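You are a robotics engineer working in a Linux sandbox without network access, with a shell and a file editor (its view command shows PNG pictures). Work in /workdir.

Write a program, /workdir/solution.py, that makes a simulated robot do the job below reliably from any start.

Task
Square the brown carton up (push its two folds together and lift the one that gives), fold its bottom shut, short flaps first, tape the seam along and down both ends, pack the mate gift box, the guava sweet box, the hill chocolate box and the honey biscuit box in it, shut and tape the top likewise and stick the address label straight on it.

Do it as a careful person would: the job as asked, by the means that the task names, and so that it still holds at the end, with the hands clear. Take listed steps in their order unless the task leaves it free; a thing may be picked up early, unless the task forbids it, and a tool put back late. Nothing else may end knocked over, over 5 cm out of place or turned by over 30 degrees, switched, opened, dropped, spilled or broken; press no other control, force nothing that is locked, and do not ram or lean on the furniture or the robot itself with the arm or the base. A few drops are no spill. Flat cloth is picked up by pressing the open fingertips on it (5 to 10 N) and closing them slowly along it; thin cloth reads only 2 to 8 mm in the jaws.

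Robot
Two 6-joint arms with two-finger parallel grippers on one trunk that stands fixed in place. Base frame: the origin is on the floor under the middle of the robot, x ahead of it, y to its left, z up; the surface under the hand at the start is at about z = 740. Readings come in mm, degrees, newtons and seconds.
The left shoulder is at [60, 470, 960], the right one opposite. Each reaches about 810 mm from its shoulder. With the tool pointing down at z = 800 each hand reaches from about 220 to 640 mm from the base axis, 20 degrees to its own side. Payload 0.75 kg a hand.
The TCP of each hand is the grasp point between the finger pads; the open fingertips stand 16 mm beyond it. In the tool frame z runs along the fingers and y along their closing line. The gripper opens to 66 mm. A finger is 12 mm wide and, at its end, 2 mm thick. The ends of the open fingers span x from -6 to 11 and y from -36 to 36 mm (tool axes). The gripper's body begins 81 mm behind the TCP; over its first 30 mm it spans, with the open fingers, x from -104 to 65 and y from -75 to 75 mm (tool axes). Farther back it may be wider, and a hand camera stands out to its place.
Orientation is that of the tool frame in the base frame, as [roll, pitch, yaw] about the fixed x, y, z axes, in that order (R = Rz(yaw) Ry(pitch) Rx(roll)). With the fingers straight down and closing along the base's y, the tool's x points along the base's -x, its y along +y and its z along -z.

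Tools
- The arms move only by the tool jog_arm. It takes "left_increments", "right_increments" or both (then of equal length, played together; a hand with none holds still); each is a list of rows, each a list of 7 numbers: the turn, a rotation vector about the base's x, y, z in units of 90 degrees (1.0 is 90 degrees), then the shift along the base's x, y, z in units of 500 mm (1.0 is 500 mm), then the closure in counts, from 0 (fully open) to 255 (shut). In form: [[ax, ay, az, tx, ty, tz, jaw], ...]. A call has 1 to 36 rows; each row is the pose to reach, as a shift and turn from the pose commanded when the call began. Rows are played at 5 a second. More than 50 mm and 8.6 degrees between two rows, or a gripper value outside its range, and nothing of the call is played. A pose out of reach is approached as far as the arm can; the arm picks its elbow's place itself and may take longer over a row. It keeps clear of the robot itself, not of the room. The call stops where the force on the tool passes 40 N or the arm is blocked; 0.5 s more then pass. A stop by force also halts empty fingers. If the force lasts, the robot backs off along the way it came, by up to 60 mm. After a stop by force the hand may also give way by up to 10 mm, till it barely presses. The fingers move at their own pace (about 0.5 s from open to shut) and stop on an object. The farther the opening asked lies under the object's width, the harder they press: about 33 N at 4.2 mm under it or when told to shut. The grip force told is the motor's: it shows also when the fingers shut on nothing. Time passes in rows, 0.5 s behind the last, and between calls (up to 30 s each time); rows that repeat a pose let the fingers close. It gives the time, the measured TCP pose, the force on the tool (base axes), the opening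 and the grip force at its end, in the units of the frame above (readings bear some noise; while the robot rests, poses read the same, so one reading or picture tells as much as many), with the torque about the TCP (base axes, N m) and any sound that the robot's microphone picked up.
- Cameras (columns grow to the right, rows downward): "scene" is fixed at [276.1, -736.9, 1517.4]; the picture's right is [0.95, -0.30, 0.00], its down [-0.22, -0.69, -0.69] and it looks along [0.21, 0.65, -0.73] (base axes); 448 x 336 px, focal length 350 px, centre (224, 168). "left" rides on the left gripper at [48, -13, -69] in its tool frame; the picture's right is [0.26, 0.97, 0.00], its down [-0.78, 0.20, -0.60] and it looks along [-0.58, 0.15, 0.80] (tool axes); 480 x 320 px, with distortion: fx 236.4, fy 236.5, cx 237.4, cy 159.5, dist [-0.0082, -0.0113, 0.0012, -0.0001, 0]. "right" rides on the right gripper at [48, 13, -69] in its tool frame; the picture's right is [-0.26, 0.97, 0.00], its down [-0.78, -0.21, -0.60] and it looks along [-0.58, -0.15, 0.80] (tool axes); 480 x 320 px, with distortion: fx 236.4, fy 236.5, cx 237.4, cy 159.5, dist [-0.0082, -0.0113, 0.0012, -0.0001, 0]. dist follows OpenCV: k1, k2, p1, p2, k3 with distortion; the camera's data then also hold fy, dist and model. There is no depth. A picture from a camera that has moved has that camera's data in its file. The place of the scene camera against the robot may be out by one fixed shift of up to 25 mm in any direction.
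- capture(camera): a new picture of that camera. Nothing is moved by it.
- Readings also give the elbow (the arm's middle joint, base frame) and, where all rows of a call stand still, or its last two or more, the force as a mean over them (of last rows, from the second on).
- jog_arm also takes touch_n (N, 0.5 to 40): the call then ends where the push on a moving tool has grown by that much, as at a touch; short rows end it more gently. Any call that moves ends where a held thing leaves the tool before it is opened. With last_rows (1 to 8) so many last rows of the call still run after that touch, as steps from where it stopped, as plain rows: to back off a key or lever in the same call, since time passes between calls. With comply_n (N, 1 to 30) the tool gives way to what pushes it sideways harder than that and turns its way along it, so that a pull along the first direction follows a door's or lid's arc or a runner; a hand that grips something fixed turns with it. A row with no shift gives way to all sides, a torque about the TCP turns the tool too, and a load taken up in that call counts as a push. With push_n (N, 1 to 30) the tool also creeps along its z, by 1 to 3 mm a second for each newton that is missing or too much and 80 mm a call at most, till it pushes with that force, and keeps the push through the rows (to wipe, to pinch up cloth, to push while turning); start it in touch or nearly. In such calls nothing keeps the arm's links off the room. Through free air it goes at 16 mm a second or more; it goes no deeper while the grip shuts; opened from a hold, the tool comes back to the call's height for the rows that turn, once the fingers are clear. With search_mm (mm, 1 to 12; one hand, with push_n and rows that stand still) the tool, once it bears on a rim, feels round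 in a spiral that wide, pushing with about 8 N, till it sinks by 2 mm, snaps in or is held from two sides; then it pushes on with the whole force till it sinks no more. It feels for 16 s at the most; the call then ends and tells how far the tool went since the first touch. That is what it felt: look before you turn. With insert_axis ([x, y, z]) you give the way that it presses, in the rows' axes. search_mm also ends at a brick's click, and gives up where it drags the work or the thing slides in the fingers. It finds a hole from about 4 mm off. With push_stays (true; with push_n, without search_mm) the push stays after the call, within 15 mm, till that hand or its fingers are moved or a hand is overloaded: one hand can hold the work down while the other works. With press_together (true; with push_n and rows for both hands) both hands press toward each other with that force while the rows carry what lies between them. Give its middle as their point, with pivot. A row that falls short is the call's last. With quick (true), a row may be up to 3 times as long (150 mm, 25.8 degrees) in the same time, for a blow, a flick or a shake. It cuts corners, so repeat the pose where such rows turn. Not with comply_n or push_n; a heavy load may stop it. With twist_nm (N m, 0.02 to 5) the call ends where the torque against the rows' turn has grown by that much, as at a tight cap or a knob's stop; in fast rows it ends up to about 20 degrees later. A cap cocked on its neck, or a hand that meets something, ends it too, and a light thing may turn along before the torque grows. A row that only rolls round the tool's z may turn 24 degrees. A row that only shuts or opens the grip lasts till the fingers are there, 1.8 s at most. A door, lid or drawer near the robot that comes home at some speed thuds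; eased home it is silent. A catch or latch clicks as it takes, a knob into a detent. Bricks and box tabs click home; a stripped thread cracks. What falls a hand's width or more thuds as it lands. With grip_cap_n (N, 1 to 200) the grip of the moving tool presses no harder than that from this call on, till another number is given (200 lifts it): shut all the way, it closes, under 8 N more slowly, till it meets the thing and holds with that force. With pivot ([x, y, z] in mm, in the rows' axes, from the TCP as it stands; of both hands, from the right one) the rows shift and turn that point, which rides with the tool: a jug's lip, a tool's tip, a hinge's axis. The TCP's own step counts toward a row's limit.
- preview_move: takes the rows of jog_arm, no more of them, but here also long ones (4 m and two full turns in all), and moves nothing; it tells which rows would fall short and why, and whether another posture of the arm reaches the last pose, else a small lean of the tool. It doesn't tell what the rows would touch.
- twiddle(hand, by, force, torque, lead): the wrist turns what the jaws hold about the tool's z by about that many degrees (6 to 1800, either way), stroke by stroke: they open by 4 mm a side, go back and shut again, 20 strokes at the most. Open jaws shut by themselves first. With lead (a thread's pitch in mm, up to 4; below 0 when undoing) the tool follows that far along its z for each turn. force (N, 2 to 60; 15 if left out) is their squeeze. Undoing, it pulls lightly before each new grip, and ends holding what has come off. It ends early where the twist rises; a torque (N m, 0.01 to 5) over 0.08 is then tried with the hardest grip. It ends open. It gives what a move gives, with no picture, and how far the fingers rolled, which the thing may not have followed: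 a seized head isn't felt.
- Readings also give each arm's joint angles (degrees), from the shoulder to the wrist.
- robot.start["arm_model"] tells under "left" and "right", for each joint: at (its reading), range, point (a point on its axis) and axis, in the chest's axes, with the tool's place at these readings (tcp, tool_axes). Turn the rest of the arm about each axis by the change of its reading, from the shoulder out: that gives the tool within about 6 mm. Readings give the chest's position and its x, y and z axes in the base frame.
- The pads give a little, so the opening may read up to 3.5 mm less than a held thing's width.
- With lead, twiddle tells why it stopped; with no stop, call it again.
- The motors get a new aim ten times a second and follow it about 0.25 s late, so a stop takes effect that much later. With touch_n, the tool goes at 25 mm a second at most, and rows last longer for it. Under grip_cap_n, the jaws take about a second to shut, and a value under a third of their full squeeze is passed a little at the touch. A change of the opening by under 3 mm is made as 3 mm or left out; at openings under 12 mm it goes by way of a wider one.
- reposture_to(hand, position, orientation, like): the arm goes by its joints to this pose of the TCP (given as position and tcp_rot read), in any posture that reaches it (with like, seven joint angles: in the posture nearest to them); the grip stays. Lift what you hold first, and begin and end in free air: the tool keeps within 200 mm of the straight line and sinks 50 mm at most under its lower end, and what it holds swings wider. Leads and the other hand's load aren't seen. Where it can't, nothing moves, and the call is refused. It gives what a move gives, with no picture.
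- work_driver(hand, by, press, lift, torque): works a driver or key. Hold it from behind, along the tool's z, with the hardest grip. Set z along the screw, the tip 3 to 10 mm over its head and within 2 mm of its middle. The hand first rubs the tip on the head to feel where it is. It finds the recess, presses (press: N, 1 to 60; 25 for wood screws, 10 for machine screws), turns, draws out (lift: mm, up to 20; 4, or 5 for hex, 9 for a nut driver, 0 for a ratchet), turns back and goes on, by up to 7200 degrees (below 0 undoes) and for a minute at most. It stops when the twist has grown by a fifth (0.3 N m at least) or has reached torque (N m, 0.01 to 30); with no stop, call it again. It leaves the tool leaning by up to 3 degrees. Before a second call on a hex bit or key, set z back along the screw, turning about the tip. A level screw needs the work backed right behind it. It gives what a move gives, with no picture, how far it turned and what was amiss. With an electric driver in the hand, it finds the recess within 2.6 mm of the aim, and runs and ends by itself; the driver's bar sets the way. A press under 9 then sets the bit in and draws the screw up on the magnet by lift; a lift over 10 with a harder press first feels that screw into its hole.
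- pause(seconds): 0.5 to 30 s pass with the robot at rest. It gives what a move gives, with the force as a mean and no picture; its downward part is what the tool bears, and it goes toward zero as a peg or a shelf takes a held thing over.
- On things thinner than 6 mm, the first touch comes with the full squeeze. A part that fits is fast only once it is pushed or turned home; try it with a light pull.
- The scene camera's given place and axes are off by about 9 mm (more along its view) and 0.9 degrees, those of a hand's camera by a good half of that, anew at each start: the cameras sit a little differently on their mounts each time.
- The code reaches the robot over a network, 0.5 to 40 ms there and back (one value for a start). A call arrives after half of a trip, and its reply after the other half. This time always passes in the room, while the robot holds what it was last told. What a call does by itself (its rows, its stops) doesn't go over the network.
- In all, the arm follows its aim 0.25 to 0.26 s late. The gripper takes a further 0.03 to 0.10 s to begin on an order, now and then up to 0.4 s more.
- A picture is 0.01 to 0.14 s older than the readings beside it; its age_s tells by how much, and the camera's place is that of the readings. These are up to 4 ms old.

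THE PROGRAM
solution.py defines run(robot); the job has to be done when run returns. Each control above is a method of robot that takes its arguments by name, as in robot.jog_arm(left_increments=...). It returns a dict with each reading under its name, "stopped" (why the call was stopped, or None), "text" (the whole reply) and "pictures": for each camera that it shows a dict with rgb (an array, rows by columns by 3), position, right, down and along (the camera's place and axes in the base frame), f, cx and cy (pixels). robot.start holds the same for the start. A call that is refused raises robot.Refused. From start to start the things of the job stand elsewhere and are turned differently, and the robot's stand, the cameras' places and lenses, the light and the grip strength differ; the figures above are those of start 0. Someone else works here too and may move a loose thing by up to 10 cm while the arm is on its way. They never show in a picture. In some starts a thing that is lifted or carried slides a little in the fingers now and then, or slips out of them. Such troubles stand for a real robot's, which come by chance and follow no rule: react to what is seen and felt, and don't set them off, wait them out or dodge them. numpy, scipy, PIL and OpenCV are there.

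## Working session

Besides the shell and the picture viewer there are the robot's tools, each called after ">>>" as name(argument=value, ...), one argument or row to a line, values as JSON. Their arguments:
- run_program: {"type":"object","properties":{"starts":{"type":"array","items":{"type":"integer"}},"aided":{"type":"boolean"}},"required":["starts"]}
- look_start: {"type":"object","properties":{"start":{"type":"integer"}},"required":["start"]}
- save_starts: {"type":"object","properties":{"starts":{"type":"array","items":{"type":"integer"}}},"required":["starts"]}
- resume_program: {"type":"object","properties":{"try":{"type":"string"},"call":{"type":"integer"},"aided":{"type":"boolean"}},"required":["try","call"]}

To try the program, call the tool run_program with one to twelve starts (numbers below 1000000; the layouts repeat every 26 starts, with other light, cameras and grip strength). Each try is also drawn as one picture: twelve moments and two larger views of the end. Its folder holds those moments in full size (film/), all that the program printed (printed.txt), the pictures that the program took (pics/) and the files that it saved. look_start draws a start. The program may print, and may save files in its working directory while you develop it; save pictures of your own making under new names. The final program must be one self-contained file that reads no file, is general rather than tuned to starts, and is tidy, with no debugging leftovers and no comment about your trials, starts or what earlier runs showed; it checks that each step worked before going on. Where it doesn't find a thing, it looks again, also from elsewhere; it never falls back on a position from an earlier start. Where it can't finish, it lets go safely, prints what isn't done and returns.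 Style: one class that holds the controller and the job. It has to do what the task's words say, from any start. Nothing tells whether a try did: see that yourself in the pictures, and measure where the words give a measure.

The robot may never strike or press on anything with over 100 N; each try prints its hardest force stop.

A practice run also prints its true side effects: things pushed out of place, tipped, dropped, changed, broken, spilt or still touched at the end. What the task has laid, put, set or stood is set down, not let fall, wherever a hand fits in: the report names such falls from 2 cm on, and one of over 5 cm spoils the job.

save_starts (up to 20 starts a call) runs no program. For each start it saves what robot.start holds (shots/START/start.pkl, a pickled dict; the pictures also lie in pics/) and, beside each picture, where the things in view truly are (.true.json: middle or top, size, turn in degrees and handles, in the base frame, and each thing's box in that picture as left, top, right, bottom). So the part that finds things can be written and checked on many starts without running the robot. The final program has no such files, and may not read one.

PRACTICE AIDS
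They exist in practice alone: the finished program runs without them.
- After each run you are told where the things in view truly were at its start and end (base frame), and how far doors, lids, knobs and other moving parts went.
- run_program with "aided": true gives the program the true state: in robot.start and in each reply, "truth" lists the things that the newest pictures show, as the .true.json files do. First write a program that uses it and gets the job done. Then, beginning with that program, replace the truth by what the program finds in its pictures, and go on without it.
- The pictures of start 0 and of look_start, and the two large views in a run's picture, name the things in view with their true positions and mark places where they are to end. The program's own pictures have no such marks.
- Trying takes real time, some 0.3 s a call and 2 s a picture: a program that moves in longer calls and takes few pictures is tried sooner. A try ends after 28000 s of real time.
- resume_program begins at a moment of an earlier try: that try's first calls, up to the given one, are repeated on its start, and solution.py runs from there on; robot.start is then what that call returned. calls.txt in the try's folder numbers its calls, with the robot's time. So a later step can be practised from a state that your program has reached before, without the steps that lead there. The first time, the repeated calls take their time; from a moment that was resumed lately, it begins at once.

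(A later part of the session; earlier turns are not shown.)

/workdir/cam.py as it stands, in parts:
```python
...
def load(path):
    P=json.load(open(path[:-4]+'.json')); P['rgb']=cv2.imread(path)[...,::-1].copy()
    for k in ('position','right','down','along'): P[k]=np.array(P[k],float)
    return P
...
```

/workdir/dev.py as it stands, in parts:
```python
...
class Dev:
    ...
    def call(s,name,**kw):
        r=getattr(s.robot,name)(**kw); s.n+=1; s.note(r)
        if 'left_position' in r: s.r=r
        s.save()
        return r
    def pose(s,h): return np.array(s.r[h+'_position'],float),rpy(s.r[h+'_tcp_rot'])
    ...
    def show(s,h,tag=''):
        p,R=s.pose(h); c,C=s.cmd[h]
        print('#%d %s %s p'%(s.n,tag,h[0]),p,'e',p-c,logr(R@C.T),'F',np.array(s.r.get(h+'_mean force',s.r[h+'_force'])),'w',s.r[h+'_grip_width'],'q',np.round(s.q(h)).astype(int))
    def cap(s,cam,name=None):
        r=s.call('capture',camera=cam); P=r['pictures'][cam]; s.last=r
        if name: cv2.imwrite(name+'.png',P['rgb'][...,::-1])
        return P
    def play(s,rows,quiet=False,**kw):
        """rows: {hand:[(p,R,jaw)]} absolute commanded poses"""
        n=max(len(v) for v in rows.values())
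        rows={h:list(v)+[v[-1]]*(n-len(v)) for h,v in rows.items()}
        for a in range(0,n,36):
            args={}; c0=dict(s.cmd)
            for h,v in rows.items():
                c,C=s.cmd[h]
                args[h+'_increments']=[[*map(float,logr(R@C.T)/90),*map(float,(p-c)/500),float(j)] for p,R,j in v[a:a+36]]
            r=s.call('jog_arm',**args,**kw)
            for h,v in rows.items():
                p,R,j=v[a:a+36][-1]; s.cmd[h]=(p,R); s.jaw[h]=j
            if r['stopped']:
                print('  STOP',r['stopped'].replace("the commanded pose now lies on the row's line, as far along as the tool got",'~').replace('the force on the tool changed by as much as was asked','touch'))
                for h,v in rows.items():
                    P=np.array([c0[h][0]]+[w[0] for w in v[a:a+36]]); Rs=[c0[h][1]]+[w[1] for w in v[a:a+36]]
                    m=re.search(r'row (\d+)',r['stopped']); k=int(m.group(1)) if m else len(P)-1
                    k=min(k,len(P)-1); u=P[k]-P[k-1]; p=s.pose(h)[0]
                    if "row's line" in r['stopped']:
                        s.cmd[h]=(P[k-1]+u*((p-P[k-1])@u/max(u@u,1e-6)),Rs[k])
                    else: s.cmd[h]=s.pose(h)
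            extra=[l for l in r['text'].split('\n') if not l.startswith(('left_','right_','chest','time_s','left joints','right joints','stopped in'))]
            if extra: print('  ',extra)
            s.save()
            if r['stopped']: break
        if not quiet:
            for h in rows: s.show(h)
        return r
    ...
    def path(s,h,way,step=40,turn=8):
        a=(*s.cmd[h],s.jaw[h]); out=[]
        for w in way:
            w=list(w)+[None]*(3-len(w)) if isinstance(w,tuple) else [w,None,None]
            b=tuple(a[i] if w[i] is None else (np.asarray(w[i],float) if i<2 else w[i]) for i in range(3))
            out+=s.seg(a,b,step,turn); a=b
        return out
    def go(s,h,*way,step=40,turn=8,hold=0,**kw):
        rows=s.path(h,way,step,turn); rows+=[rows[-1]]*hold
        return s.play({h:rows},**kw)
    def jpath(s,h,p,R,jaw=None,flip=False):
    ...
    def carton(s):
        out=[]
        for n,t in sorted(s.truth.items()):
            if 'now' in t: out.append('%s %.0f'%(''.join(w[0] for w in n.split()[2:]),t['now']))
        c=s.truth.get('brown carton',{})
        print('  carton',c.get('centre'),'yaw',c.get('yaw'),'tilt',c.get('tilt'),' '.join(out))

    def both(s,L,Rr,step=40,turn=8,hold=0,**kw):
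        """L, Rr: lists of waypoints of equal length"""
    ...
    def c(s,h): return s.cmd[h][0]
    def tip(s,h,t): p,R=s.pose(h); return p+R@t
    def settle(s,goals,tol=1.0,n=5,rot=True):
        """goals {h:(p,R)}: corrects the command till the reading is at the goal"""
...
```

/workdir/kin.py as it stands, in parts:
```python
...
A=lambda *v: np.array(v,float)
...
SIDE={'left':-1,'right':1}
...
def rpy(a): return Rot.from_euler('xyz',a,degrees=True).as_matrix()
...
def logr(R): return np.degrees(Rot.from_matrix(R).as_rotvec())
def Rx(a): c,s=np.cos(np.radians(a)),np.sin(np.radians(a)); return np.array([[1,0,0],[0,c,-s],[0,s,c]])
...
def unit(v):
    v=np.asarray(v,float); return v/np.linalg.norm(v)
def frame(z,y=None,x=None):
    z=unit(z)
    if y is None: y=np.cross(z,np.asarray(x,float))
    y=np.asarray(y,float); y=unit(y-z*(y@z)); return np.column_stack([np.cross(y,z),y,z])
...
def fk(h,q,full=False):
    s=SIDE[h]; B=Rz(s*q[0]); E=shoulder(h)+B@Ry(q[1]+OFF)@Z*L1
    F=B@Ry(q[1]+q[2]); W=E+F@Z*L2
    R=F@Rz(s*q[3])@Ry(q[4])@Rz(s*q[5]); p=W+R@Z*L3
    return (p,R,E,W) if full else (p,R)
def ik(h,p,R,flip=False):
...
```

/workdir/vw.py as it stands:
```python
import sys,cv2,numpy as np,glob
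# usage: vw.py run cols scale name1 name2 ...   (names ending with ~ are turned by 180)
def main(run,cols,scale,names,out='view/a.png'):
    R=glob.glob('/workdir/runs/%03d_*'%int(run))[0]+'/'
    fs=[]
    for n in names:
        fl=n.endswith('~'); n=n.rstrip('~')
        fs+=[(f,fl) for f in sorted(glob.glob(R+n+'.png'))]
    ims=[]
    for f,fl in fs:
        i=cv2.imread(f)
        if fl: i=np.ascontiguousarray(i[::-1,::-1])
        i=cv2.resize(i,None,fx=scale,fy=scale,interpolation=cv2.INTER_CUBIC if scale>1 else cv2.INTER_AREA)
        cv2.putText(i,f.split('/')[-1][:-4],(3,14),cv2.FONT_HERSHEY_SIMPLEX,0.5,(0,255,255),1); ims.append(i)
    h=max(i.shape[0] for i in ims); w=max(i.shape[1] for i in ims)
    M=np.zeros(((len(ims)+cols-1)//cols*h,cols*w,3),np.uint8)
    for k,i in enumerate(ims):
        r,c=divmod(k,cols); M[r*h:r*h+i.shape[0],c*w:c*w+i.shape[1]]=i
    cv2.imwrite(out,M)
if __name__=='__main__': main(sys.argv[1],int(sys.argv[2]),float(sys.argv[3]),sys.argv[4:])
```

>>> run_program(
  starts=[13],
  aided=true,
)

```text
start 13: the program ran to its end; ended at 27 s after 38 calls; force stops 1, the hardest at 40 N; side effects: parcel is still touched; parcel back is still touched; picture: runs/010_start13/film.png
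truly, at the start (base frame, mm): brown carton middle [417.0, -67.0, 742.0], turned -90.0 degrees; mate gift box middle [360.0, 134.0, 760.0], turned 50.0 degrees; brown carton inside top [372.0, -67.0, 828.0], turned -90.0 degrees; guava sweet box middle [309.0, 264.0, 757.0], turned -138.0 degrees; hill chocolate box middle [490.0, 172.0, 753.0], turned -16.0 degrees; honey biscuit box middle [434.0, 314.0, 760.0], turned -30.0 degrees; address label middle [613.0, 115.0, 815.0], turned -76.0 degrees; brown carton left bottom flap middle [327.0, -31.0, 749.0], turned to 0.0 degrees (shut 90.0, open 0.0); brown carton front bottom flap middle [323.0, -66.0, 742.0], turned to 0.0 degrees (shut 90.0, open 0.0); brown carton left wall middle [417.0, -32.0, 749.0], turned to 2.0 degrees (shut 90.0, open 0.0); brown carton left top flap middle [507.0, -32.0, 749.0], turned to 0.0 degrees (shut 90.0, open 0.0); brown carton back bottom flap middle [322.0, -236.0, 752.0], turned to 0.0 degrees (shut 90.0, open 0.0); brown carton front top flap middle [510.0, -68.0, 742.0], turned to 0.0 degrees (shut 90.0, open 0.0); brown carton back wall middle [416.0, -237.0, 752.0], turned to 178.0 degrees (shut 90.0, open 0.0); brown carton back top flap middle [509.0, -237.0, 752.0], turned to 0.0 degrees (shut 90.0, open 0.0); label feeder middle [638.0, 121.0, 777.0], turned -76.0 degrees
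truly, at the end (base frame, mm): brown carton middle [423.0, -62.0, 743.0], turned -89.0 degrees; mate gift box middle [360.0, 134.0, 760.0], turned 50.0 degrees; brown carton inside top [378.0, -62.0, 830.0], turned -89.0 degrees; guava sweet box middle [309.0, 264.0, 757.0], turned -138.0 degrees; hill chocolate box middle [490.0, 172.0, 753.0], turned -16.0 degrees; honey biscuit box middle [434.0, 314.0, 760.0], turned -30.0 degrees; address label middle [613.0, 115.0, 815.0], turned -76.0 degrees; brown carton left wall middle [423.0, -26.0, 752.0], turned to 3.6 degrees (shut 90.0, open 0.0); brown carton back wall middle [425.0, -231.0, 759.0], turned to 176.4 degrees (shut 90.0, open 0.0); brown carton left bottom flap middle [333.0, -28.0, 752.0], turned to 0.0 degrees (shut 90.0, open 0.0); brown carton right top flap middle [515.0, -266.0, 750.0], turned to -0.0 degrees (shut 90.0, open 0.0); brown carton left top flap middle [513.0, -25.0, 752.0], turned to 0.0 degrees (shut 90.0, open 0.0); red tape gun middle [477.0, -454.0, 769.0], turned 34.0 degrees; brown carton front bottom flap middle [329.0, -63.0, 743.0], turned to 0.0 degrees (shut 90.0, open 0.0); brown carton back top flap middle [519.0, -230.0, 759.0], turned to 0.0 degrees (shut 90.0, open 0.0); brown carton front top flap middle [517.0, -61.0, 743.0], turned to 0.0 degrees (shut 90.0, open 0.0)
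truly, parts that move: brown carton left bottom flap turns from 90 (shut) to 0 (open) degrees: 0 at the start, 0 to 0 on the way, 0 at the end; brown carton front bottom flap turns from 90 (shut) to 0 (open) degrees: 0 at the start, 0 to 0 on the way, 0 at the end; brown carton left wall turns from 90 (shut) to 0 (open) degrees: 2 at the start, 2 to 3.7 on the way, 3.6 at the end; brown carton left top flap turns from 90 (shut) to 0 (open) degrees: 0 at the start, 0 to 0 on the way, 0 at the end; brown carton back bottom flap turns from 90 (shut) to 0 (open) degrees: 0 at the start, 0 to 0 on the way, 0 at the end; brown carton front top flap turns from 90 (shut) to 0 (open) degrees: 0 at the start, 0 to 0 on the way, 0 at the end; brown carton back wall turns from 90 (shut) to 0 (open) degrees: 178 at the start, 176.3 to 178 on the way, 176.4 at the end; brown carton back top flap turns from 90 (shut) to 0 (open) degrees: 0 at the start, 0 to 0 on the way, 0 at the end
.2 -2.3] w 66.0 q [  4  28 118  53  45 -38]
  carton [419.0, -61.0, 742.0] yaw -91.0 tilt 0 bbf 0 btf 0 bw 178 fbf 0 ftf 0 lbf 0 ltf 0 lw 2 rtf -0 rw 2
#26  l p [422.2  43.9 776.7] e [ 7.4 16.3  4.9] [-0.   0.3  1.7] F [-9.7 16.1 14.7] w 66.0 q [41 43 88 49 34  4]
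#26  r p [ 425.7 -332.3  784.1] e [ -2.6 -20.5  -1.2] [ 0.   0.7 -1.9] F [ -3.  -10.1  -1.2] w 66.0 q [  4  28 118  53  44 -37]
  carton [420.0, -61.0, 742.0] yaw -90.0 tilt 0 bbf 0 btf 0 bw 178 fbf 0 ftf 0 lbf 0 ltf 0 lw 2 rtf -0 rw 2
#28  l p [422.4  43.7 776.5] e [ 9.6 21.1  4.7] [0.2 0.6 2.1] F [-12.3  21.5  18.9] w 66.0 q [41 44 87 49 34  5]
#28  r p [ 428.5 -332.5  783.8] e [  0.2 -30.7  -1.5] [-0.4  0.5 -2.9] F [ -2.8 -14.8   0.7] w 66.0 q [  4  28 117  53  43 -36]
  carton [421.0, -61.0, 742.0] yaw -90.0 tilt 0 bbf 0 btf 0 bw 178 fbf 0 ftf 0 lbf 0 ltf 0 lw 2 rtf -0 rw 2
#30  l p [423.1  43.2 776.6] e [12.3 25.6  4.8] [0.5 0.9 2.4] F [-14.4  26.8  22.4] w 66.0 q [41 44 87 48 34  6]
#30  r p [ 431.2 -332.7  784.5] e [  2.9 -36.9  -6.8] [-0.6  0.7 -3.9] F [ -0.4 -17.4  -4.1] w 66.0 q [  4  28 117  52  43 -34]
  carton [422.0, -61.0, 742.0] yaw -90.0 tilt 0 bbf 0 btf 0 bw 178 fbf 0 ftf 0 lbf 0 ltf 0 lw 2 rtf -0 rw 2
  STOP stopped in row 3 (left hand): the force on the tool passed its limit at 40 N (the readings are from after the stop); the commanded pose is now the measured one
   ['stops so far: 1, the hardest at 40 N']
#32  l p [424.1  42.8 776.9] e [0. 0. 0.] [0. 0. 0.] F [ 3.  -0.4  3.5] w 66.0 q [41 44 87 48 35  6]
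#32  r p [ 434.2 -333.2  788.6] e [0. 0. 0.] [0. 0. 0.] F [ 0.8 -0.9  2. ] w 66.0 q [  4  27 117  52  43 -34]
  carton [423.0, -62.0, 742.0] yaw -89.0 tilt 0 bbf 0 btf 0 bw 176 fbf 0 ftf 0 lbf 0 ltf 0 lw 4 rtf -0 rw 2
   ['stops so far: 1, the hardest at 40 N']
#34  l p [424.1  42.8 776.8] e [ 2.   5.  -0.1] [0.1 0.  0.2] F [-1.8  4.1  3.1] w 66.0 q [41 44 87 48 34  7]
#34  r p [ 433.9 -333.5  788.4] e [-0.3 -6.3 -6.2] [-0.1  0.5 -0.6] F [ 3.2 -2.4 -3.7] w 66.0 q [  4  27 117  52  43 -33]
  carton [423.0, -62.0, 742.0] yaw -89.0 tilt 0 bbf 0 btf 0 bw 176 fbf 0 ftf 0 lbf 0 ltf 0 lw 4 rtf -0 rw 2
   ['stops so far: 1, the hardest at 40 N']
#36  l p [424.1  42.5 776.7] e [ 4.   9.7 -0.2] [0.4 0.1 0.5] F [-6.4  9.9  5. ] w 66.0 q [41 44 87 47 34  8]
#36  r p [ 433.9 -333.2  791.7] e [ -0.3 -12.   -8.9] [-0.5  0.7 -1.1] F [ 3.4 -5.  -4.6] w 66.0 q [  5  27 117  51  43 -31]
  carton [423.0, -62.0, 743.0] yaw -89.0 tilt 0 bbf 0 btf 0 bw 176 fbf 0 ftf 0 lbf 0 ltf 0 lw 4 rtf -0 rw 2
```

```bash
cd /workdir; head -26 runs/010_start13/printed.txt | cut -c1-200; python3 vw.py 10 4 1 l0~ r0~ s4~ l1~
```

```text
#1  r p [ 412.3 -352.7  823.2] e [-4.7  1.4  1.2] [ 1.   0.9 -0.2] F [ 5.9  0.1 -3.2] w 66.0 q [  0  22 119  48  52 -35]
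#1  l p [413.6  49.  825.2] e [-3.4  0.9  3.2] [-0.4 -0.2  0.2] F [ 0.5 -2.5  2. ] w 66.0 q [41 36 90 46 38  8]
#2  l p [413.6  49.4 799.4] e [-3.4  1.3  2.4] [-0.4 -0.2  0.3] F [ 1.5 -1.1  2.3] w 66.0 q [41 39 91 49 35  4]
#2  r p [ 414.4 -352.2  805.8] e [-2.6  1.9  8.8] [ 1.1 -0.2 -0.2] F [0.7 0.5 2.5] w 66.0 q [  0  24 120  51  49 -39]
   settle {'l': array([ 3.4, -1.3, -2.4]), 'r': array([ 2.6, -1.9, -8.8])}
   settle {'l': array([ 3.7, -2.4,  4.4]), 'r': array([4.1, 0.7, 0.9])}
   settle {'l': array([1.1, 1.3, 0.4]), 'r': array([0.8, 1. , 1.5])}
   settle {'l': array([-1.8,  1.3,  0.2]), 'r': array([-1.9,  1.5,  1.7])}
   settle {'l': array([-0.6,  0.3,  2. ]), 'r': array([-0.2,  0.8,  1.5])}
tips [416.1  67.4 762. ] [-1.3, 1.0, 1.1] [ 419.3 -371.5  764.1] [-1.3, -1.2, 2.7]
tips [416.8  66.8 759.6] [-2.4, 1.1, 3.4] [ 420.3 -371.6  760.4] [-1.4, 0.0, 2.6]
tips [416.8  66.6 756. ] [-2.5, 0.6, 3.0] [ 420.  -371.6  755.2] [-2.1, -1.3, 3.8]
tips [416.6  67.  750.4] [-2.9, 2.2, 2.5] [ 419.9 -371.5  750.1] [-0.4, -0.3, 3.2]
tips [416.7  67.1 745. ] [-1.7, 1.0, 2.9] [ 418.8 -371.4  744.2] [-2.0, -1.0, 2.9]
tips [417.4  66.8 744.8] [-4.9, 4.2, 9.5] [ 419.5 -371.6  742.1] [-5.7, -3.9, 11.9]
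   settle {'r': array([0.3, 0.1, 8.9])}
   settle {'r': array([3.3, 0.4, 8.5])}
   settle {'r': array([ 2.2, -0.1,  3.8])}
   settle {'r': array([ 0.5, -0.4, -0.3])}
#20  l p [417.4  49.  776.9] e [-3.4  6.4  5.1] [-0.3  0.5  0.6] F [-9.8 10.8 12.3] w 65.8 q [40 43 89 51 35  1]
#20  r p [ 419.2 -344.1  784.2] e [-9.1 -2.3 -1.1] [ 1.1  1.3 -0.3] F [-0.  -0.8 -3.5] w 66.0 q [  2  28 118  52  47 -40]
  carton [417.0, -67.0, 742.0] yaw -90.0 tilt 0 bbf 0 btf 0 bw 178 fbf 0 ftf 0 lbf 0 ltf 0 lw 2 rtf -0 rw 2
#22  l p [419.5  46.4 776.8] e [0.7 8.8 5. ] [-0.2  0.4  1. ] F [-8.3 11.3 12. ] w 66.0 q [41 43 88 50 34  2]
#22  r p [ 419.4 -335.   784.6] e [-8.9 -3.2 -0.7] [ 0.9  1.3 -0.3] F [-0.4 -1.5 -3.2] w 66.0 q [  3  28 118  52  46 -39]
  carton [417.0, -63.0, 742.0] yaw -90.0 tilt 0 bbf 0 btf 0 bw 178 fbf 0 ftf 0 lbf 0 ltf 0 lw 2 rtf -0 rw 2
#24  l p [422.   44.2 776.8] e [ 5.2 11.6  5. ] [-0.2  0.2  1.4] F [-7.  11.5 11.7] w 66.0 q [41 43 88 50 34  3]
```

View /workdir/view/a.png

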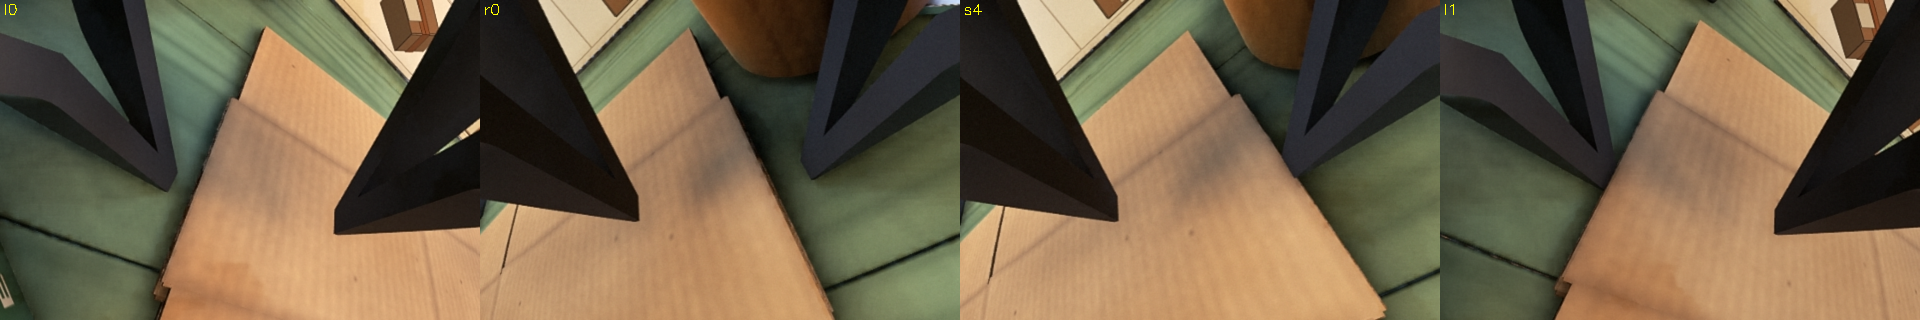

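```bash
cd /workdir; cat > solution.py <<'EOF'
import sys; sys.path.insert(0,'/workdir')
from dev import *
def tilt(t): return frame(A(0,np.sin(np.radians(t)),-np.cos(np.radians(t))),Y)
def run(robot):
    d=Dev(robot)
    RL=tilt(-28); RR=tilt(35)
    tipL=A(0,0,16); tipR=A(0,-33,16)
    d.play({'right':d.jpath('right',A(419,-368,790)-RR@tipR,RR,0),'left':d.jpath('left',A(420,62,790)-RL@tipL,RL,255)},quiet=True)
    d.both([d.c('left')-Z*32],[d.c('right')-Z*32],step=10,quiet=True)
    for h,t in (('left',tipL),('right',tipR)):
        d.go(h,d.c(h)-Z*35,step=5,touch_n=4); print('tip',d.tip(h,t))
    pr=d.tip('right',tipR); pr[2]+=8.5
    d.go('right',d.c('right')+Z*12,quiet=True)
    d.settle({'right':(pr-RR@tipR,RR)},rot=False,tol=2)
    d.go('left',d.c('left')+A(-6,-8,-2))
    d.go('right',d.c('right')+A(-3,60,0),step=8); d.show('left')
    d.cap('right'); d.carton()
    c0=d.c('right')+RR@tipR; pre=c0[1]-d.tip('right',tipR)[1]; print('pre',pre)
    for phi,pl in ((5,pre),(8,pre),(15,20),(30,10),(50,10),(70,10)):
        a=np.radians(phi); Rk=Rx(min(15,phi/2))@RR
        d.go('right',(c0+A(0,170*(1-np.cos(a))+pl-pre,170*np.sin(a)-6)-Rk@tipR,Rk),step=6,hold=1)
        d.show('left')
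        d.cap('scene','s%d'%phi); d.carton()
    d.go('left',d.c('left')+A(0,90,80))
    d.cap('scene','t0'); d.carton()
    for phi in (90,110,130):
        a=np.radians(phi); Rk=Rx(15-(phi-70)/2)@RR
        d.go('right',(c0+A(0,170*(1-np.cos(a))+5-pre,170*np.sin(a)-10)-Rk@tipR,Rk),step=6,hold=1)
        d.cap('scene','t%d'%phi); d.carton()
    d.go('right',d.c('right')+A(0,-100,90),step=8,hold=2)
    d.cap('scene','u0'); d.carton()
    d.call('pause',seconds=5)
    d.cap('scene','u1'); d.carton()
EOF
```

```text
(no output)
```

>>> run_program(
  starts=[13],
  aided=true,
)

```text
start 13: the program ran to its end; ended at 43 s after 33 calls; force stops 0; side effects: none; picture: runs/011_start13/film.png
truly, at the start (base frame, mm): brown carton middle [417.0, -67.0, 742.0], turned -90.0 degrees; mate gift box middle [360.0, 134.0, 760.0], turned 50.0 degrees; brown carton inside top [372.0, -67.0, 828.0], turned -90.0 degrees; guava sweet box middle [309.0, 264.0, 757.0], turned -138.0 degrees; hill chocolate box middle [490.0, 172.0, 753.0], turned -16.0 degrees; honey biscuit box middle [434.0, 314.0, 760.0], turned -30.0 degrees; address label middle [613.0, 115.0, 815.0], turned -76.0 degrees; brown carton left bottom flap middle [327.0, -31.0, 749.0], turned to 0.0 degrees (shut 90.0, open 0.0); brown carton front bottom flap middle [323.0, -66.0, 742.0], turned to 0.0 degrees (shut 90.0, open 0.0); brown carton left wall middle [417.0, -32.0, 749.0], turned to 2.0 degrees (shut 90.0, open 0.0); brown carton left top flap middle [507.0, -32.0, 749.0], turned to 0.0 degrees (shut 90.0, open 0.0); brown carton back bottom flap middle [322.0, -236.0, 752.0], turned to 0.0 degrees (shut 90.0, open 0.0); brown carton front top flap middle [510.0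, -68.0, 742.0], turned to 0.0 degrees (shut 90.0, open 0.0); brown carton back wall middle [416.0, -237.0, 752.0], turned to 178.0 degrees (shut 90.0, open 0.0); brown carton back top flap middle [509.0, -237.0, 752.0], turned to 0.0 degrees (shut 90.0, open 0.0); label feeder middle [638.0, 121.0, 777.0], turned -76.0 degrees
truly, at the end (base frame, mm): brown carton middle [417.0, -67.0, 742.0], turned -90.0 degrees; mate gift box middle [360.0, 134.0, 760.0], turned 50.0 degrees; brown carton inside top [372.0, -67.0, 828.0], turned -90.0 degrees; guava sweet box middle [309.0, 264.0, 757.0], turned -138.0 degrees; hill chocolate box middle [490.0, 172.0, 753.0], turned -16.0 degrees; honey biscuit box middle [434.0, 314.0, 760.0], turned -30.0 degrees; address label middle [613.0, 115.0, 815.0], turned -76.0 degrees; brown carton left wall middle [417.0, -32.0, 749.0], turned to 2.0 degrees (shut 90.0, open 0.0); brown carton left bottom flap middle [327.0, -31.0, 749.0], turned to 0.0 degrees (shut 90.0, open 0.0); brown carton left top flap middle [507.0, -32.0, 749.0], turned to 0.0 degrees (shut 90.0, open 0.0); label feeder middle [638.0, 121.0, 777.0], turned -76.0 degrees; brown carton front bottom flap middle [323.0, -66.0, 742.0], turned to 0.0 degrees (shut 90.0, open 0.0); brown carton front top flap middle [510.0, -68.0, 742.0], turned to 0.0 degrees (shut 90.0, open 0.0); brown carton back wall middle [416.0, -237.0, 752.0], turned to 178.0 degrees (shut 90.0, open 0.0); brown carton back top flap middle [509.0, -237.0, 752.0], turned to 0.0 degrees (shut 90.0, open 0.0); brown carton back bottom flap middle [322.0, -236.0, 752.0], turned to 0.0 degrees (shut 90.0, open 0.0)
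truly, parts that move: brown carton left bottom flap turns from 90 (shut) to 0 (open) degrees: 0 at the start, 0 to 0 on the way, 0 at the end; brown carton front bottom flap turns from 90 (shut) to 0 (open) degrees: 0 at the start, 0 to 0 on the way, 0 at the end; brown carton left wall turns from 90 (shut) to 0 (open) degrees: 2 at the start, 2 to 2 on the way, 2 at the end; brown carton left top flap turns from 90 (shut) to 0 (open) degrees: 0 at the start, 0 to 0 on the way, 0 at the end; brown carton back bottom flap turns from 90 (shut) to 0 (open) degrees: 0 at the start, 0 to 0 on the way, 0 at the end; brown carton front top flap turns from 90 (shut) to 0 (open) degrees: 0 at the start, 0 to 0 on the way, 0 at the end; brown carton back wall turns from 90 (shut) to 0 (open) degrees: 178 at the start, 178 to 178 on the way, 178 at the end; brown carton back top flap turns from 90 (shut) to 0 (open) degrees: 0 at the start, 0 to 0 on the way, 0 at the end
bf 0 ftf 0 lbf 0 ltf 0 lw 2
#14  r p [ 413.3 -267.3  844.5] e [-4.7 -0.2 -6.3] [ 0.8  0.4 -0.6] F [ 0.3 -0.6 -4.2] w 66.0 q [ 10  21 118  61  51 -34]
#14  l p [410.5  65.  758.9] e [-3.5  3.5  2.2] [-0.1  0.2  0.3] F [-1.6  3.2  2.2] w 0.0 q [42 43 90 39 34 12]
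  carton [417.0, -67.0, 742.0] yaw -90.0 tilt 0 bbf 0 btf 0 bw 178 fbf 0 ftf 0 lbf 0 ltf 0 lw 2
#16  r p [ 412.9 -261.   887.1] e [-5.1  3.7 -6.1] [ 0.7  0.8 -0.2] F [-0.4  0.2 -3.9] w 66.0 q [  9  18 118  65  58 -34]
#16  l p [410.5  64.9 758.8] e [-3.5  3.4  2.1] [-0.1  0.2  0.3] F [-1.5  2.   1.3] w 0.0 q [42 43 90 39 34 12]
  carton [417.0, -67.0, 742.0] yaw -90.0 tilt 0 bbf 0 btf 0 bw 178 fbf 0 ftf 0 lbf 0 ltf 0 lw 2
#18  r p [ 416.  -226.9  931.9] e [-2.  -0.2 -6.6] [ 0.8  0.8 -0.8] F [ 0.6  0.4 -4.6] w 66.0 q [ 14  13 114  62  58 -23]
#18  l p [410.5  64.7 758.8] e [-3.5  3.2  2.1] [-0.1  0.2  0.3] F [-2.4  2.2  2. ] w 0.0 q [42 43 90 39 34 12]
  carton [417.0, -67.0, 742.0] yaw -90.0 tilt 0 bbf 0 btf 0 bw 178 fbf 0 ftf 0 lbf 0 ltf 0 lw 2
#20  r p [ 416.8 -176.1  959.9] e [-1.2 -0.5 -8.1] [ 0.5  0.9 -0.8] F [-0.4 -0.6 -4.1] w 66.0 q [ 21  13 108  61  56 -12]
#20  l p [410.6  64.7 758.7] e [-3.4  3.2  2. ] [-0.1  0.2  0.3] F [-1.1  1.7  1.2] w 0.0 q [42 43 90 39 34 12]
  carton [417.0, -67.0, 742.0] yaw -90.0 tilt 0 bbf 0 btf 0 bw 178 fbf 0 ftf 0 lbf 0 ltf 0 lw 2
#22  l p [410.8 149.7 833.5] e [-3.2 -1.8 -3.2] [-0.1  0.8  0.6] F [ 5.1 -4.  -2.9] w 0.0 q [ 33  27 103  38  41   7]
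  carton [417.0, -67.0, 742.0] yaw -90.0 tilt 0 bbf 0 btf 0 bw 178 fbf 0 ftf 0 lbf 0 ltf 0 lw 2
#24  r p [ 417.  -117.1  971.7] e [-1.  -0.7 -0.4] [ 0.7 -0.6 -0.5] F [-5.3 -3.5 -0.4] w 66.0 q [32 16 96 44 52 10]
  carton [417.0, -67.0, 742.0] yaw -90.0 tilt 0 bbf 0 btf 0 bw 178 fbf 0 ftf 0 lbf 0 ltf 0 lw 2
#26  r p [418.2 -54.4 956.1] e [ 0.2 -1.7 -2.7] [ 0.7 -0.5 -0.1] F [-5.5 -5.  -0.6] w 66.0 q [41 26 79 27 57 30]
  carton [417.0, -67.0, 742.0] yaw -90.0 tilt 0 bbf 0 btf 0 bw 178 fbf 0 ftf 0 lbf 0 ltf 0 lw 2
#28  r p [419.3   2.4 921.5] e [ 1.3 -1.  -3.7] [ 0.4 -0.6  0.1] F [-8.  -9.1 -1.4] w 66.0 q [48 41 57 14 67 44]
  carton [417.0, -67.0, 742.0] yaw -90.0 tilt 0 bbf 0 btf 0 bw 178 fbf 0 ftf 0 lbf 0 ltf 0 lw 2
#30  r p [ 420.3  -91.1 1005.2] e [  2.3   5.5 -10. ] [-0.  -0.   0.1] F [7.4 6.9 0.7] w 66.0 q [41 24 69 16 74 38]
  carton [417.0, -67.0, 742.0] yaw -90.0 tilt 0 bbf 0 btf 0 bw 178 fbf 0 ftf 0 lbf 0 ltf 0 lw 2
  carton [417.0, -67.0, 742.0] yaw -90.0 tilt 0 bbf 0 btf 0 bw 178 fbf 0 ftf 0 lbf 0 ltf 0 lw 2
```

```bash
cd /workdir; head -18 runs/011_start13/printed.txt | cut -c1-200
```

```text
  STOP stopped in row 5 (left hand): touch; ~
#3  l p [415.6  71.3 758.7] e [-4.4  1.8  0. ] [-0.2  0.2  0.4] F [-0.6 -0.3  0. ] w 0.0 q [40 43 90 40 34 10]
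tip [415.6  63.7 744.6]
  STOP stopped in row 3 (right hand): touch; ~
#4  r p [ 416.5 -346.7  799.1] e [-2.5  3.4  0. ] [ 1.6 -0.3  0. ] F [ 0.1  0.7 -2. ] w 66.0 q [  1  26 119  53  48 -40]
tip [ 416.7 -363.7  766.6]
   settle {'r': array([ 2. ,  0.8, -0.4])}
   settle {'r': array([ 1. ,  0.8, -1.1])}
#7  l p [410.4  65.5 758.8] e [-3.6  4.   2.1] [-0.1  0.3  0.3] F [-3.9  2.9  0.6] w 0.0 q [42 43 90 39 34 12]
#8  r p [ 413.5 -289.3  810.1] e [-4.5  0.  -0.6] [ 1.3 -0.  -0. ] F [-2.3 -0.6 -1. ] w 66.0 q [ 10  24 118  55  45 -33]
#8  l p [410.6  65.3 758.9] e [-3.4  3.8  2.2] [-0.1  0.2  0.3] F [-2.3  3.4  1.6] w 0.0 q [42 43 90 39 34 12]
  carton [417.0, -67.0, 742.0] yaw -90.0 tilt 0 bbf 0 btf 0 bw 178 fbf 0 ftf 0 lbf 0 ltf 0 lw 2
pre -0.7751617485233737
#10  r p [ 413.1 -286.2  816.5] e [-4.9  3.9 -3.8] [ 0.9  0.6 -0.1] F [ 2.4  0.9 -3. ] w 66.0 q [ 10  24 118  57  47 -34]
#10  l p [410.6  65.2 758.9] e [-3.4  3.7  2.2] [-0.1  0.2  0.3] F [-3.4  2.9  1.1] w 0.0 q [42 43 90 39 34 12]
  carton [417.0, -67.0, 742.0] yaw -90.0 tilt 0 bbf 0 btf 0 bw 178 fbf 0 ftf 0 lbf 0 ltf 0 lw 2
#12  r p [ 413.5 -286.4  825.6] e [-4.5  3.6 -3.9] [ 1.   0.7 -0.3] F [ 2.4  0.8 -3.2] w 66.0 q [  9  23 118  57  49 -34]
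#12  l p [410.6  65.1 758.9] e [-3.4  3.6  2.2] [-0.1  0.2  0.3] F [-1.8  2.5  2.1] w 0.0 q [42 43 90 39 34 12]
```

```bash
cd /workdir; cat > fric.py <<'EOF'
import pickle,glob,sys
from kin import *
np.set_printoptions(precision=2,suppress=True,linewidth=200)
def jac(h,q):
    p0,R0=fk(h,q); J=np.zeros((6,6))
    for i in range(6):
        d=q.copy(); d[i]+=0.01; p,R=fk(h,d); J[:3,i]=(p-p0)/np.radians(0.01)/1000; J[3:,i]=logr(R@R0.T)/0.01
    return J
for run in map(int,sys.argv[1:]):
    st=pickle.load(open(glob.glob('runs/%03d_*/state.pkl'%run)[0],'rb'))
    for h in SIDE:
        prev=None
        for n in sorted(st):
            cmd,jaw,r=pickle.loads(st[n])
            q=ik(h,r[h+'_position'],rpy(r[h+'_tcp_rot'])); qc=ik(h,*cmd[h])
            if qc is None: continue
            if prev is not None and np.abs(qc-prev).max()>3:
                tau=jac(h,q).T@np.r_[r.get(h+'_mean force',r[h+'_force']),r[h+'_moment']]
                print(run,h[0],n,'dq',np.round(qc-prev).astype(int),'qc-q',qc-q,'tau',-tau)
            prev=qc
EOF
python3 fric.py 5 11 | cut -c1-170
```

```text
5 l 18 dq [-13  32 -37  -7  -6 -47] qc-q [ 0.38 -0.26  0.08 -1.22 -0.16  0.27] tau [ 0.24  0.99  0.5   0.06 -0.03 -0.13]
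5 l 20 dq [  3 -17  51 -14 -53  33] qc-q [ 0.45 -0.66 -1.13 -1.26  0.92  1.43] tau [-0.62 -0.83  1.87  0.05  1.26  0.04]
5 l 22 dq [ -28   -3    7   79   13 -133] qc-q [ 0.37 -1.25  0.38  0.2  -1.54 -0.68] tau [ 0.76 -0.82  1.71 -0.33  1.43 -0.05]
5 r 3 dq [-40  -1 -23  26  74 -27] qc-q [ 0.48 -0.46  0.03 -1.02 -0.7  -0.33] tau [-0.34 -1.45 -2.07 -0.08 -0.74 -0.09]
5 r 5 dq [-10 -13  20  17 -16  58] qc-q [-0.08 -0.46 -0.03  0.09  0.16 -0.12] tau [ 0.25  0.14  2.17 -0.11  1.46  0.05]
5 r 7 dq [ 10  35 -26   2 -12   6] qc-q [ 0.05  1.19 -2.34  0.26  1.12  0.07] tau [-0.14 -0.69 -2.31  0.4  -1.84  0.09]
5 r 9 dq [ -5 -21  32   0  -9  -8] qc-q [-0.34 -0.23 -0.78  0.11  0.64 -0.62] tau [ 0.76  0.25  2.15 -0.02  1.4  -0.08]
5 r 11 dq [-13 -10  19  -2  -6 -14] qc-q [ 0.07  0.41 -0.95 -0.39  0.37 -0.29] tau [ 0.41 -0.26  1.89 -0.2   1.3  -0.1 ]
5 r 13 dq [ 53  14 -11 -70  -2  31] qc-q [ 0.2   1.21 -1.62 -0.39  0.92  0.74] tau [ 0.88  0.41 -1.28 -0.26 -1.08  0.03]
5 r 15 dq [ -3 -24  41  -4 -16  62] qc-q [-0.5   0.98 -0.53  0.13 -0.7   0.71] tau [-0.91 -0.16  1.83  0.31  1.1   0.02]
5 r 17 dq [  0 -22 -12  17  23 -30] qc-q [-0.51  0.31 -0.92  0.76 -0.03 -0.06] tau [ 0.09 -0.71 -0.77 -0.24  0.12 -0.03]
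11 l 2 dq [ 0  4  0  3 -3 -4] qc-q [-0.13  0.99 -1.41 -0.91  0.7   0.56] tau [ 0.11  1.39  1.13 -0.2   0.21 -0.04]
11 l 22 dq [ -9 -18  15  -1   7  -6] qc-q [-0.3  -0.31 -0.28 -0.62  0.2  -0.47] tau [ 0.36 -0.51  1.59 -0.32  1.14 -0.11]
11 r 2 dq [ 0  5  0  3 -3 -5] qc-q [ 0.22  1.78 -0.84 -1.22 -1.23  0.58] tau [-0.51  2.36  0.92 -0.4  -0.59 -0.05]
11 r 8 dq [ 9  0 -1  4 -4  5] qc-q [ 0.44  0.1  -1.22 -2.27 -0.25  2.59] tau [-0.33 -0.78 -1.19  0.41 -0.36  0.08]
11 r 14 dq [ 2 -2 -1  3  2  1] qc-q [ 0.2  -0.5  -1.45 -2.24  0.53  2.15] tau [ 0.24 -1.51 -0.77  0.48  0.51  0.09]
11 r 16 dq [-2 -4  0  4  7 -1] qc-q [-0.43 -0.62 -1.12 -1.64  0.35  1.17] tau [-0.18 -1.43 -0.95  0.55  0.36  0.1 ]
11 r 18 dq [ 6 -4 -4 -2  0 11] qc-q [ 0.2  -0.56 -1.22 -1.82  0.49  1.29] tau [-0.02 -1.8  -1.03  0.43  0.35  0.03]
11 r 20 dq [ 7  0 -6 -2 -2 10] qc-q [ 0.15 -0.58 -1.22 -1.63  0.73  1.1 ] tau [ 0.03 -1.78 -1.43  0.56  0.02  0.04]
11 r 24 dq [ 11   4 -12 -17  -2  22] qc-q [ 0.02  0.65 -1.39 -1.06  1.42  1.07] tau [-0.69 -0.16 -1.83  0.28 -1.22  0.01]
11 r 26 dq [  9  10 -17 -16   4  20] qc-q [ 0.23  0.52 -1.62 -0.81  1.66  1.21] tau [-0.51 -0.31 -2.01  0.2  -1.38  0.02]
11 r 28 dq [  7  15 -22 -12  11  14] qc-q [ 0.12  0.41 -1.55 -0.05  1.74  0.69] tau [-0.56 -1.16 -3.1   0.12 -2.28  0.07]
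11 r 30 dq [ -8 -19  14   2   6  -7] qc-q [-0.31 -1.3   0.14 -0.04  1.18  0.11] tau [ 0.39 -0.03  2.37 -0.12  2.07 -0.07]
```

```bash
cd /workdir; cat >> dev.py <<'EOF'
    def touch(s,h,u,dist=40,n=5):
        u=unit(u); p0=s.pose(h)[0]
        for k in range(6):
            a=s.pose(h)[0]; rest=dist-(a-p0)@u
            r=s.go(h,s.c(h)+u*max(rest,12),step=5,touch_n=n,quiet=True)
            if not r['stopped']: return False
            if k and (s.pose(h)[0]-a)@u<1.5: return True
EOF
sed -i "s/d.go(h,d.c(h)-Z\*35,step=5,touch_n=4); print/d.touch(h,-Z); print/" solution.py
sed -i "s/                print('  STOP',r\['stopped'\]/                if not(quiet and 'as was asked' in r['stopped']): print('  STOP',r['stopped']/" dev.py
```

```text
(no output)
```

>>> run_program(
  starts=[13],
  aided=true,
)

```text
start 13: the program ran to its end; ended at 44 s after 34 calls; force stops 0; side effects: none; picture: runs/012_start13/film.png
truly, at the start (base frame, mm): brown carton middle [417.0, -67.0, 742.0], turned -90.0 degrees; mate gift box middle [360.0, 134.0, 760.0], turned 50.0 degrees; brown carton inside top [372.0, -67.0, 828.0], turned -90.0 degrees; guava sweet box middle [309.0, 264.0, 757.0], turned -138.0 degrees; hill chocolate box middle [490.0, 172.0, 753.0], turned -16.0 degrees; honey biscuit box middle [434.0, 314.0, 760.0], turned -30.0 degrees; address label middle [613.0, 115.0, 815.0], turned -76.0 degrees; brown carton left bottom flap middle [327.0, -31.0, 749.0], turned to 0.0 degrees (shut 90.0, open 0.0); brown carton front bottom flap middle [323.0, -66.0, 742.0], turned to 0.0 degrees (shut 90.0, open 0.0); brown carton left wall middle [417.0, -32.0, 749.0], turned to 2.0 degrees (shut 90.0, open 0.0); brown carton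 left top flap middle [507.0, -32.0, 749.0], turned to 0.0 degrees (shut 90.0, open 0.0); brown carton back bottom flap middle [322.0, -236.0, 752.0], turned to 0.0 degrees (shut 90.0, open 0.0); brown carton front top flap middle [510.0, -68.0, 742.0], turned to 0.0 degrees (shut 90.0, open 0.0); brown carton back wall middle [416.0, -237.0, 752.0], turned to 178.0 degrees (shut 90.0, open 0.0); brown carton back top flap middle [509.0, -237.0, 752.0], turned to 0.0 degrees (shut 90.0, open 0.0); label feeder middle [638.0, 121.0, 777.0], turned -76.0 degrees
truly, at the end (base frame, mm): brown carton middle [417.0, -68.0, 742.0], turned -90.0 degrees; mate gift box middle [385.0, 199.0, 760.0], turned 50.0 degrees; brown carton inside top [372.0, -68.0, 828.0], turned -90.0 degrees; guava sweet box middle [309.0, 264.0, 757.0], turned -138.0 degrees; hill chocolate box middle [490.0, 172.0, 753.0], turned -16.0 degrees; honey biscuit box middle [434.0, 314.0, 760.0], turned -30.0 degrees; address label middle [613.0, 115.0, 815.0], turned -76.0 degrees; brown carton left wall middle [417.0, -33.0, 749.0], turned to 2.0 degrees (shut 90.0, open 0.0); brown carton left bottom flap middle [327.0, -32.0, 749.0], turned to 0.0 degrees (shut 90.0, open 0.0); brown carton left top flap middle [507.0, -33.0, 749.0], turned to 0.0 degrees (shut 90.0, open 0.0); label feeder middle [638.0, 121.0, 777.0], turned -76.0 degrees; brown carton front bottom flap middle [323.0, -67.0, 742.0], turned to -0.0 degrees (shut 90.0, open 0.0); brown carton front top flap middle [510.0, -69.0, 742.0], turned to 0.0 degrees (shut 90.0, open 0.0); brown carton back wall middle [416.0, -238.0, 752.0], turned to 178.0 degrees (shut 90.0, open 0.0); brown carton back bottom flap middle [322.0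, -237.0, 752.0], turned to 0.0 degrees (shut 90.0, open 0.0); brown carton back top flap middle [509.0, -238.0, 752.0], turned to 0.0 degrees (shut 90.0, open 0.0)
truly, parts that move: brown carton left bottom flap turns from 90 (shut) to 0 (open) degrees: 0 at the start, 0 to 0 on the way, 0 at the end; brown carton front bottom flap turns from 90 (shut) to 0 (open) degrees: 0 at the start, 0 to 0 on the way, -0 at the end; brown carton left wall turns from 90 (shut) to 0 (open) degrees: 2 at the start, 2 to 2 on the way, 2 at the end; brown carton left top flap turns from 90 (shut) to 0 (open) degrees: 0 at the start, 0 to 0 on the way, 0 at the end; brown carton back bottom flap turns from 90 (shut) to 0 (open) degrees: 0 at the start, 0 to 0 on the way, 0 at the end; brown carton front top flap turns from 90 (shut) to 0 (open) degrees: 0 at the start, 0 to 0 on the way, 0 at the end; brown carton back wall turns from 90 (shut) to 0 (open) degrees: 178 at the start, 178 to 178 on the way, 178 at the end; brown carton back top flap turns from 90 (shut) to 0 (open) degrees: 0 at the start, 0 to 0 on the way, 0 at the end
tf 0 lbf 0 ltf 0 lw 2
#15  r p [ 412.  -269.9  844.5] e [-4.  -1.2 -6.2] [ 0.8  0.5 -0.7] F [-0.1  0.  -4.6] w 66.0 q [ 10  21 119  61  51 -34]
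#15  l p [411.4  64.2 759. ] e [-2.6  2.7  2.4] [-0.2 -0.4 -0.1] F [-2.3  3.   0.9] w 0.0 q [42 43 90 39 34 11]
  carton [417.0, -68.0, 742.0] yaw -90.0 tilt 0 bbf 0 btf 0 bw 178 fbf 0 ftf 0 lbf 0 ltf 0 lw 2
#17  r p [ 412.4 -262.1  887.9] e [-3.6  4.1 -5.2] [ 0.8  0.4 -0.4] F [ 3.2  1.3 -4.5] w 66.0 q [  8  17 118  65  58 -35]
#17  l p [411.5  64.1 758.7] e [-2.5  2.6  2.1] [-0.2 -0.5 -0.1] F [-1.9  3.4  1.9] w 0.0 q [42 43 90 39 34 11]
  carton [417.0, -68.0, 742.0] yaw -90.0 tilt 0 bbf 0 btf 0 bw 178 fbf 0 ftf 0 lbf 0 ltf 0 lw 2
#19  r p [ 413.8 -228.1  930.8] e [-2.2  0.2 -7.6] [ 0.8  0.7 -0.8] F [ 1.2 -0.3 -3.8] w 66.0 q [ 14  13 114  63  58 -23]
#19  l p [411.5  64.  758.7] e [-2.5  2.5  2.1] [-0.2 -0.5 -0.1] F [-1.3  2.5  2.4] w 0.0 q [42 43 90 39 34 11]
  carton [417.0, -68.0, 742.0] yaw -90.0 tilt 0 bbf 0 btf 0 bw 178 fbf 0 ftf 0 lbf 0 ltf 0 lw 2
#21  r p [ 415.  -177.1  958.6] e [-1.   0.1 -9.3] [ 0.6  0.7 -0.7] F [ 0.8 -1.  -3.9] w 66.0 q [ 21  13 108  61  55 -13]
#21  l p [411.6  63.9 758.7] e [-2.4  2.4  2.1] [-0.2 -0.5 -0.1] F [-1.9  2.5  2.2] w 0.0 q [42 43 90 39 34 11]
  carton [417.0, -68.0, 742.0] yaw -90.0 tilt 0 bbf 0 btf 0 bw 178 fbf 0 ftf 0 lbf 0 ltf 0 lw 2
#23  l p [411.7 148.8 834.8] e [-2.3 -2.7 -1.8] [-0.2  0.1  0.2] F [ 6.  -3.7 -3. ] w 0.0 q [ 33  26 103  38  41   6]
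  carton [417.0, -68.0, 742.0] yaw -90.0 tilt 0 bbf 0 btf 0 bw 178 fbf -0 ftf 0 lbf 0 ltf 0 lw 2
#25  r p [ 415.3 -119.2  970.2] e [-0.7 -1.2 -1.8] [ 1.  -0.3 -0.1] F [-5.6 -4.7 -0.7] w 66.0 q [32 16 96 44 53  9]
  carton [417.0, -68.0, 742.0] yaw -90.0 tilt 0 bbf 0 btf 0 bw 178 fbf -0 ftf 0 lbf 0 ltf 0 lw 2
#27  r p [417.  -55.2 955.5] e [ 1.  -0.9 -3.2] [ 0.7 -0.3 -0.1] F [-5.1 -5.9 -1.2] w 66.0 q [41 26 79 27 57 30]
  carton [417.0, -68.0, 742.0] yaw -90.0 tilt 0 bbf 0 btf 0 bw 178 fbf -0 ftf 0 lbf 0 ltf 0 lw 2
#29  r p [416.9   0.3 920.3] e [ 0.9 -1.5 -4.8] [ 0.6 -0.4  0. ] F [-6.4 -9.3 -0.1] w 66.0 q [48 40 58 14 66 44]
  carton [417.0, -68.0, 742.0] yaw -90.0 tilt 0 bbf 0 btf 0 bw 178 fbf -0 ftf 0 lbf 0 ltf 0 lw 2
#31  r p [ 417.2  -92.4 1003.7] e [  1.2   5.8 -11.4] [ 0.3  0.2 -0. ] F [7.5 6.7 1.2] w 66.0 q [41 23 71 16 73 38]
  carton [417.0, -68.0, 742.0] yaw -90.0 tilt 0 bbf 0 btf 0 bw 178 fbf -0 ftf 0 lbf 0 ltf 0 lw 2
  carton [417.0, -68.0, 742.0] yaw -90.0 tilt 0 bbf 0 btf 0 bw 178 fbf -0 ftf 0 lbf 0 ltf 0 lw 2
```

```bash
cd /workdir; head -10 runs/012_start13/printed.txt | cut -c1-200; cat runs/012_start13/calls.txt | head -12 | tr '\n' ';'; python3 - <<'EOF'
import pickle,numpy as np
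st=pickle.load(open('/workdir/runs/012_start13/state.pkl','rb'))
for n in range(1,9):
    c,j,r=pickle.loads(st[n]); print(n,r['stopped'] and r['stopped'][:40],c['right'][0].round(1),r['right_position'],r['right_force'])
EOF
python3 vw.py 12 2 1 s5 'pics/0[01]*right~'
```

```text
tip [416.1  62.9 744.5]
tip [ 417.1 -363.9  766.1]
   settle {'r': array([ 1.2,  0.9, -0.5])}
#8  l p [411.2  64.7 759. ] e [-2.8  3.2  2.4] [-0.2 -0.4 -0. ] F [-2.6  3.9  1.8] w 0.0 q [42 43 90 39 34 11]
#9  r p [ 410.8 -290.8  808. ] e [-5.2 -0.7 -2.6] [ 1.2  0.3 -0. ] F [-2.3 -1.  -2.6] w 66.0 q [ 10  24 119  55  45 -33]
#9  l p [411.3  64.6 759. ] e [-2.7  3.1  2.4] [-0.2 -0.4 -0. ] F [-2.4  3.1  1.6] w 0.0 q [42 43 90 39 34 11]
  carton [416.0, -67.0, 742.0] yaw -90.0 tilt 0 bbf 0 btf 0 bw 178 fbf 0 ftf 0 lbf 0 ltf 0 lw 2
pre -0.02000038117330405
#11  r p [ 411.6 -287.5  815.6] e [-4.4  3.4 -4.6] [ 1.   0.4 -0.2] F [ 3.   0.7 -3.6] w 66.0 q [  9  24 119  57  47 -34]
#11  l p [411.3  64.5 759. ] e [-2.7  3.   2.4] [-0.2 -0.4 -0.1] F [-2.9  4.3  1.5] w 0.0 q [42 43 90 39 34 11]
1 2.3 s jog_arm;2 3.6 s jog_arm;3 5.3 s jog_arm;4 6.5 s jog_arm;5 7.5 s jog_arm;6 8.7 s jog_arm;7 9.4 s jog_arm;8 10.1 s jog_arm;9 12.2 s jog_arm;10 12.2 s capture;11 13.3 s jog_arm;12 13.3 s capture;1 None [ 419.  -350.1  822. ] [414.4, -349.4, 823.2] [5.9, -0.1, -3.2]
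2 None [ 419.  -350.1  790. ] [417.3, -347.7, 800.7] [-1.5, 1.6, 5.4]
3 stopped in row 6 (left hand): the force  [ 419.  -350.1  790. ] [417.0, -347.2, 800.5] [-1.1, 0.3, 2.8]
4 stopped in row 3 (left hand): the force  [ 419.  -350.1  790. ] [416.9, -347.0, 800.6] [-0.5, 0.2, 1.7]
5 stopped in row 3 (right hand): the force [ 419.  -350.1  799.6] [417.1, -346.6, 799.6] [0.0, 0.5, 0.8]
6 stopped in row 3 (right hand): the force [ 419.  -350.1  798.6] [416.9, -346.9, 798.6] [-0.4, 0.0, -0.9]
7 None [ 419.  -350.1  810.6] [415.9, -347.0, 807.1] [2.9, -1.0, -4.2]
8 None [ 419.  -350.1  810.6] [415.8, -347.0, 807.3] [3.7, 0.1, -4.1]
```

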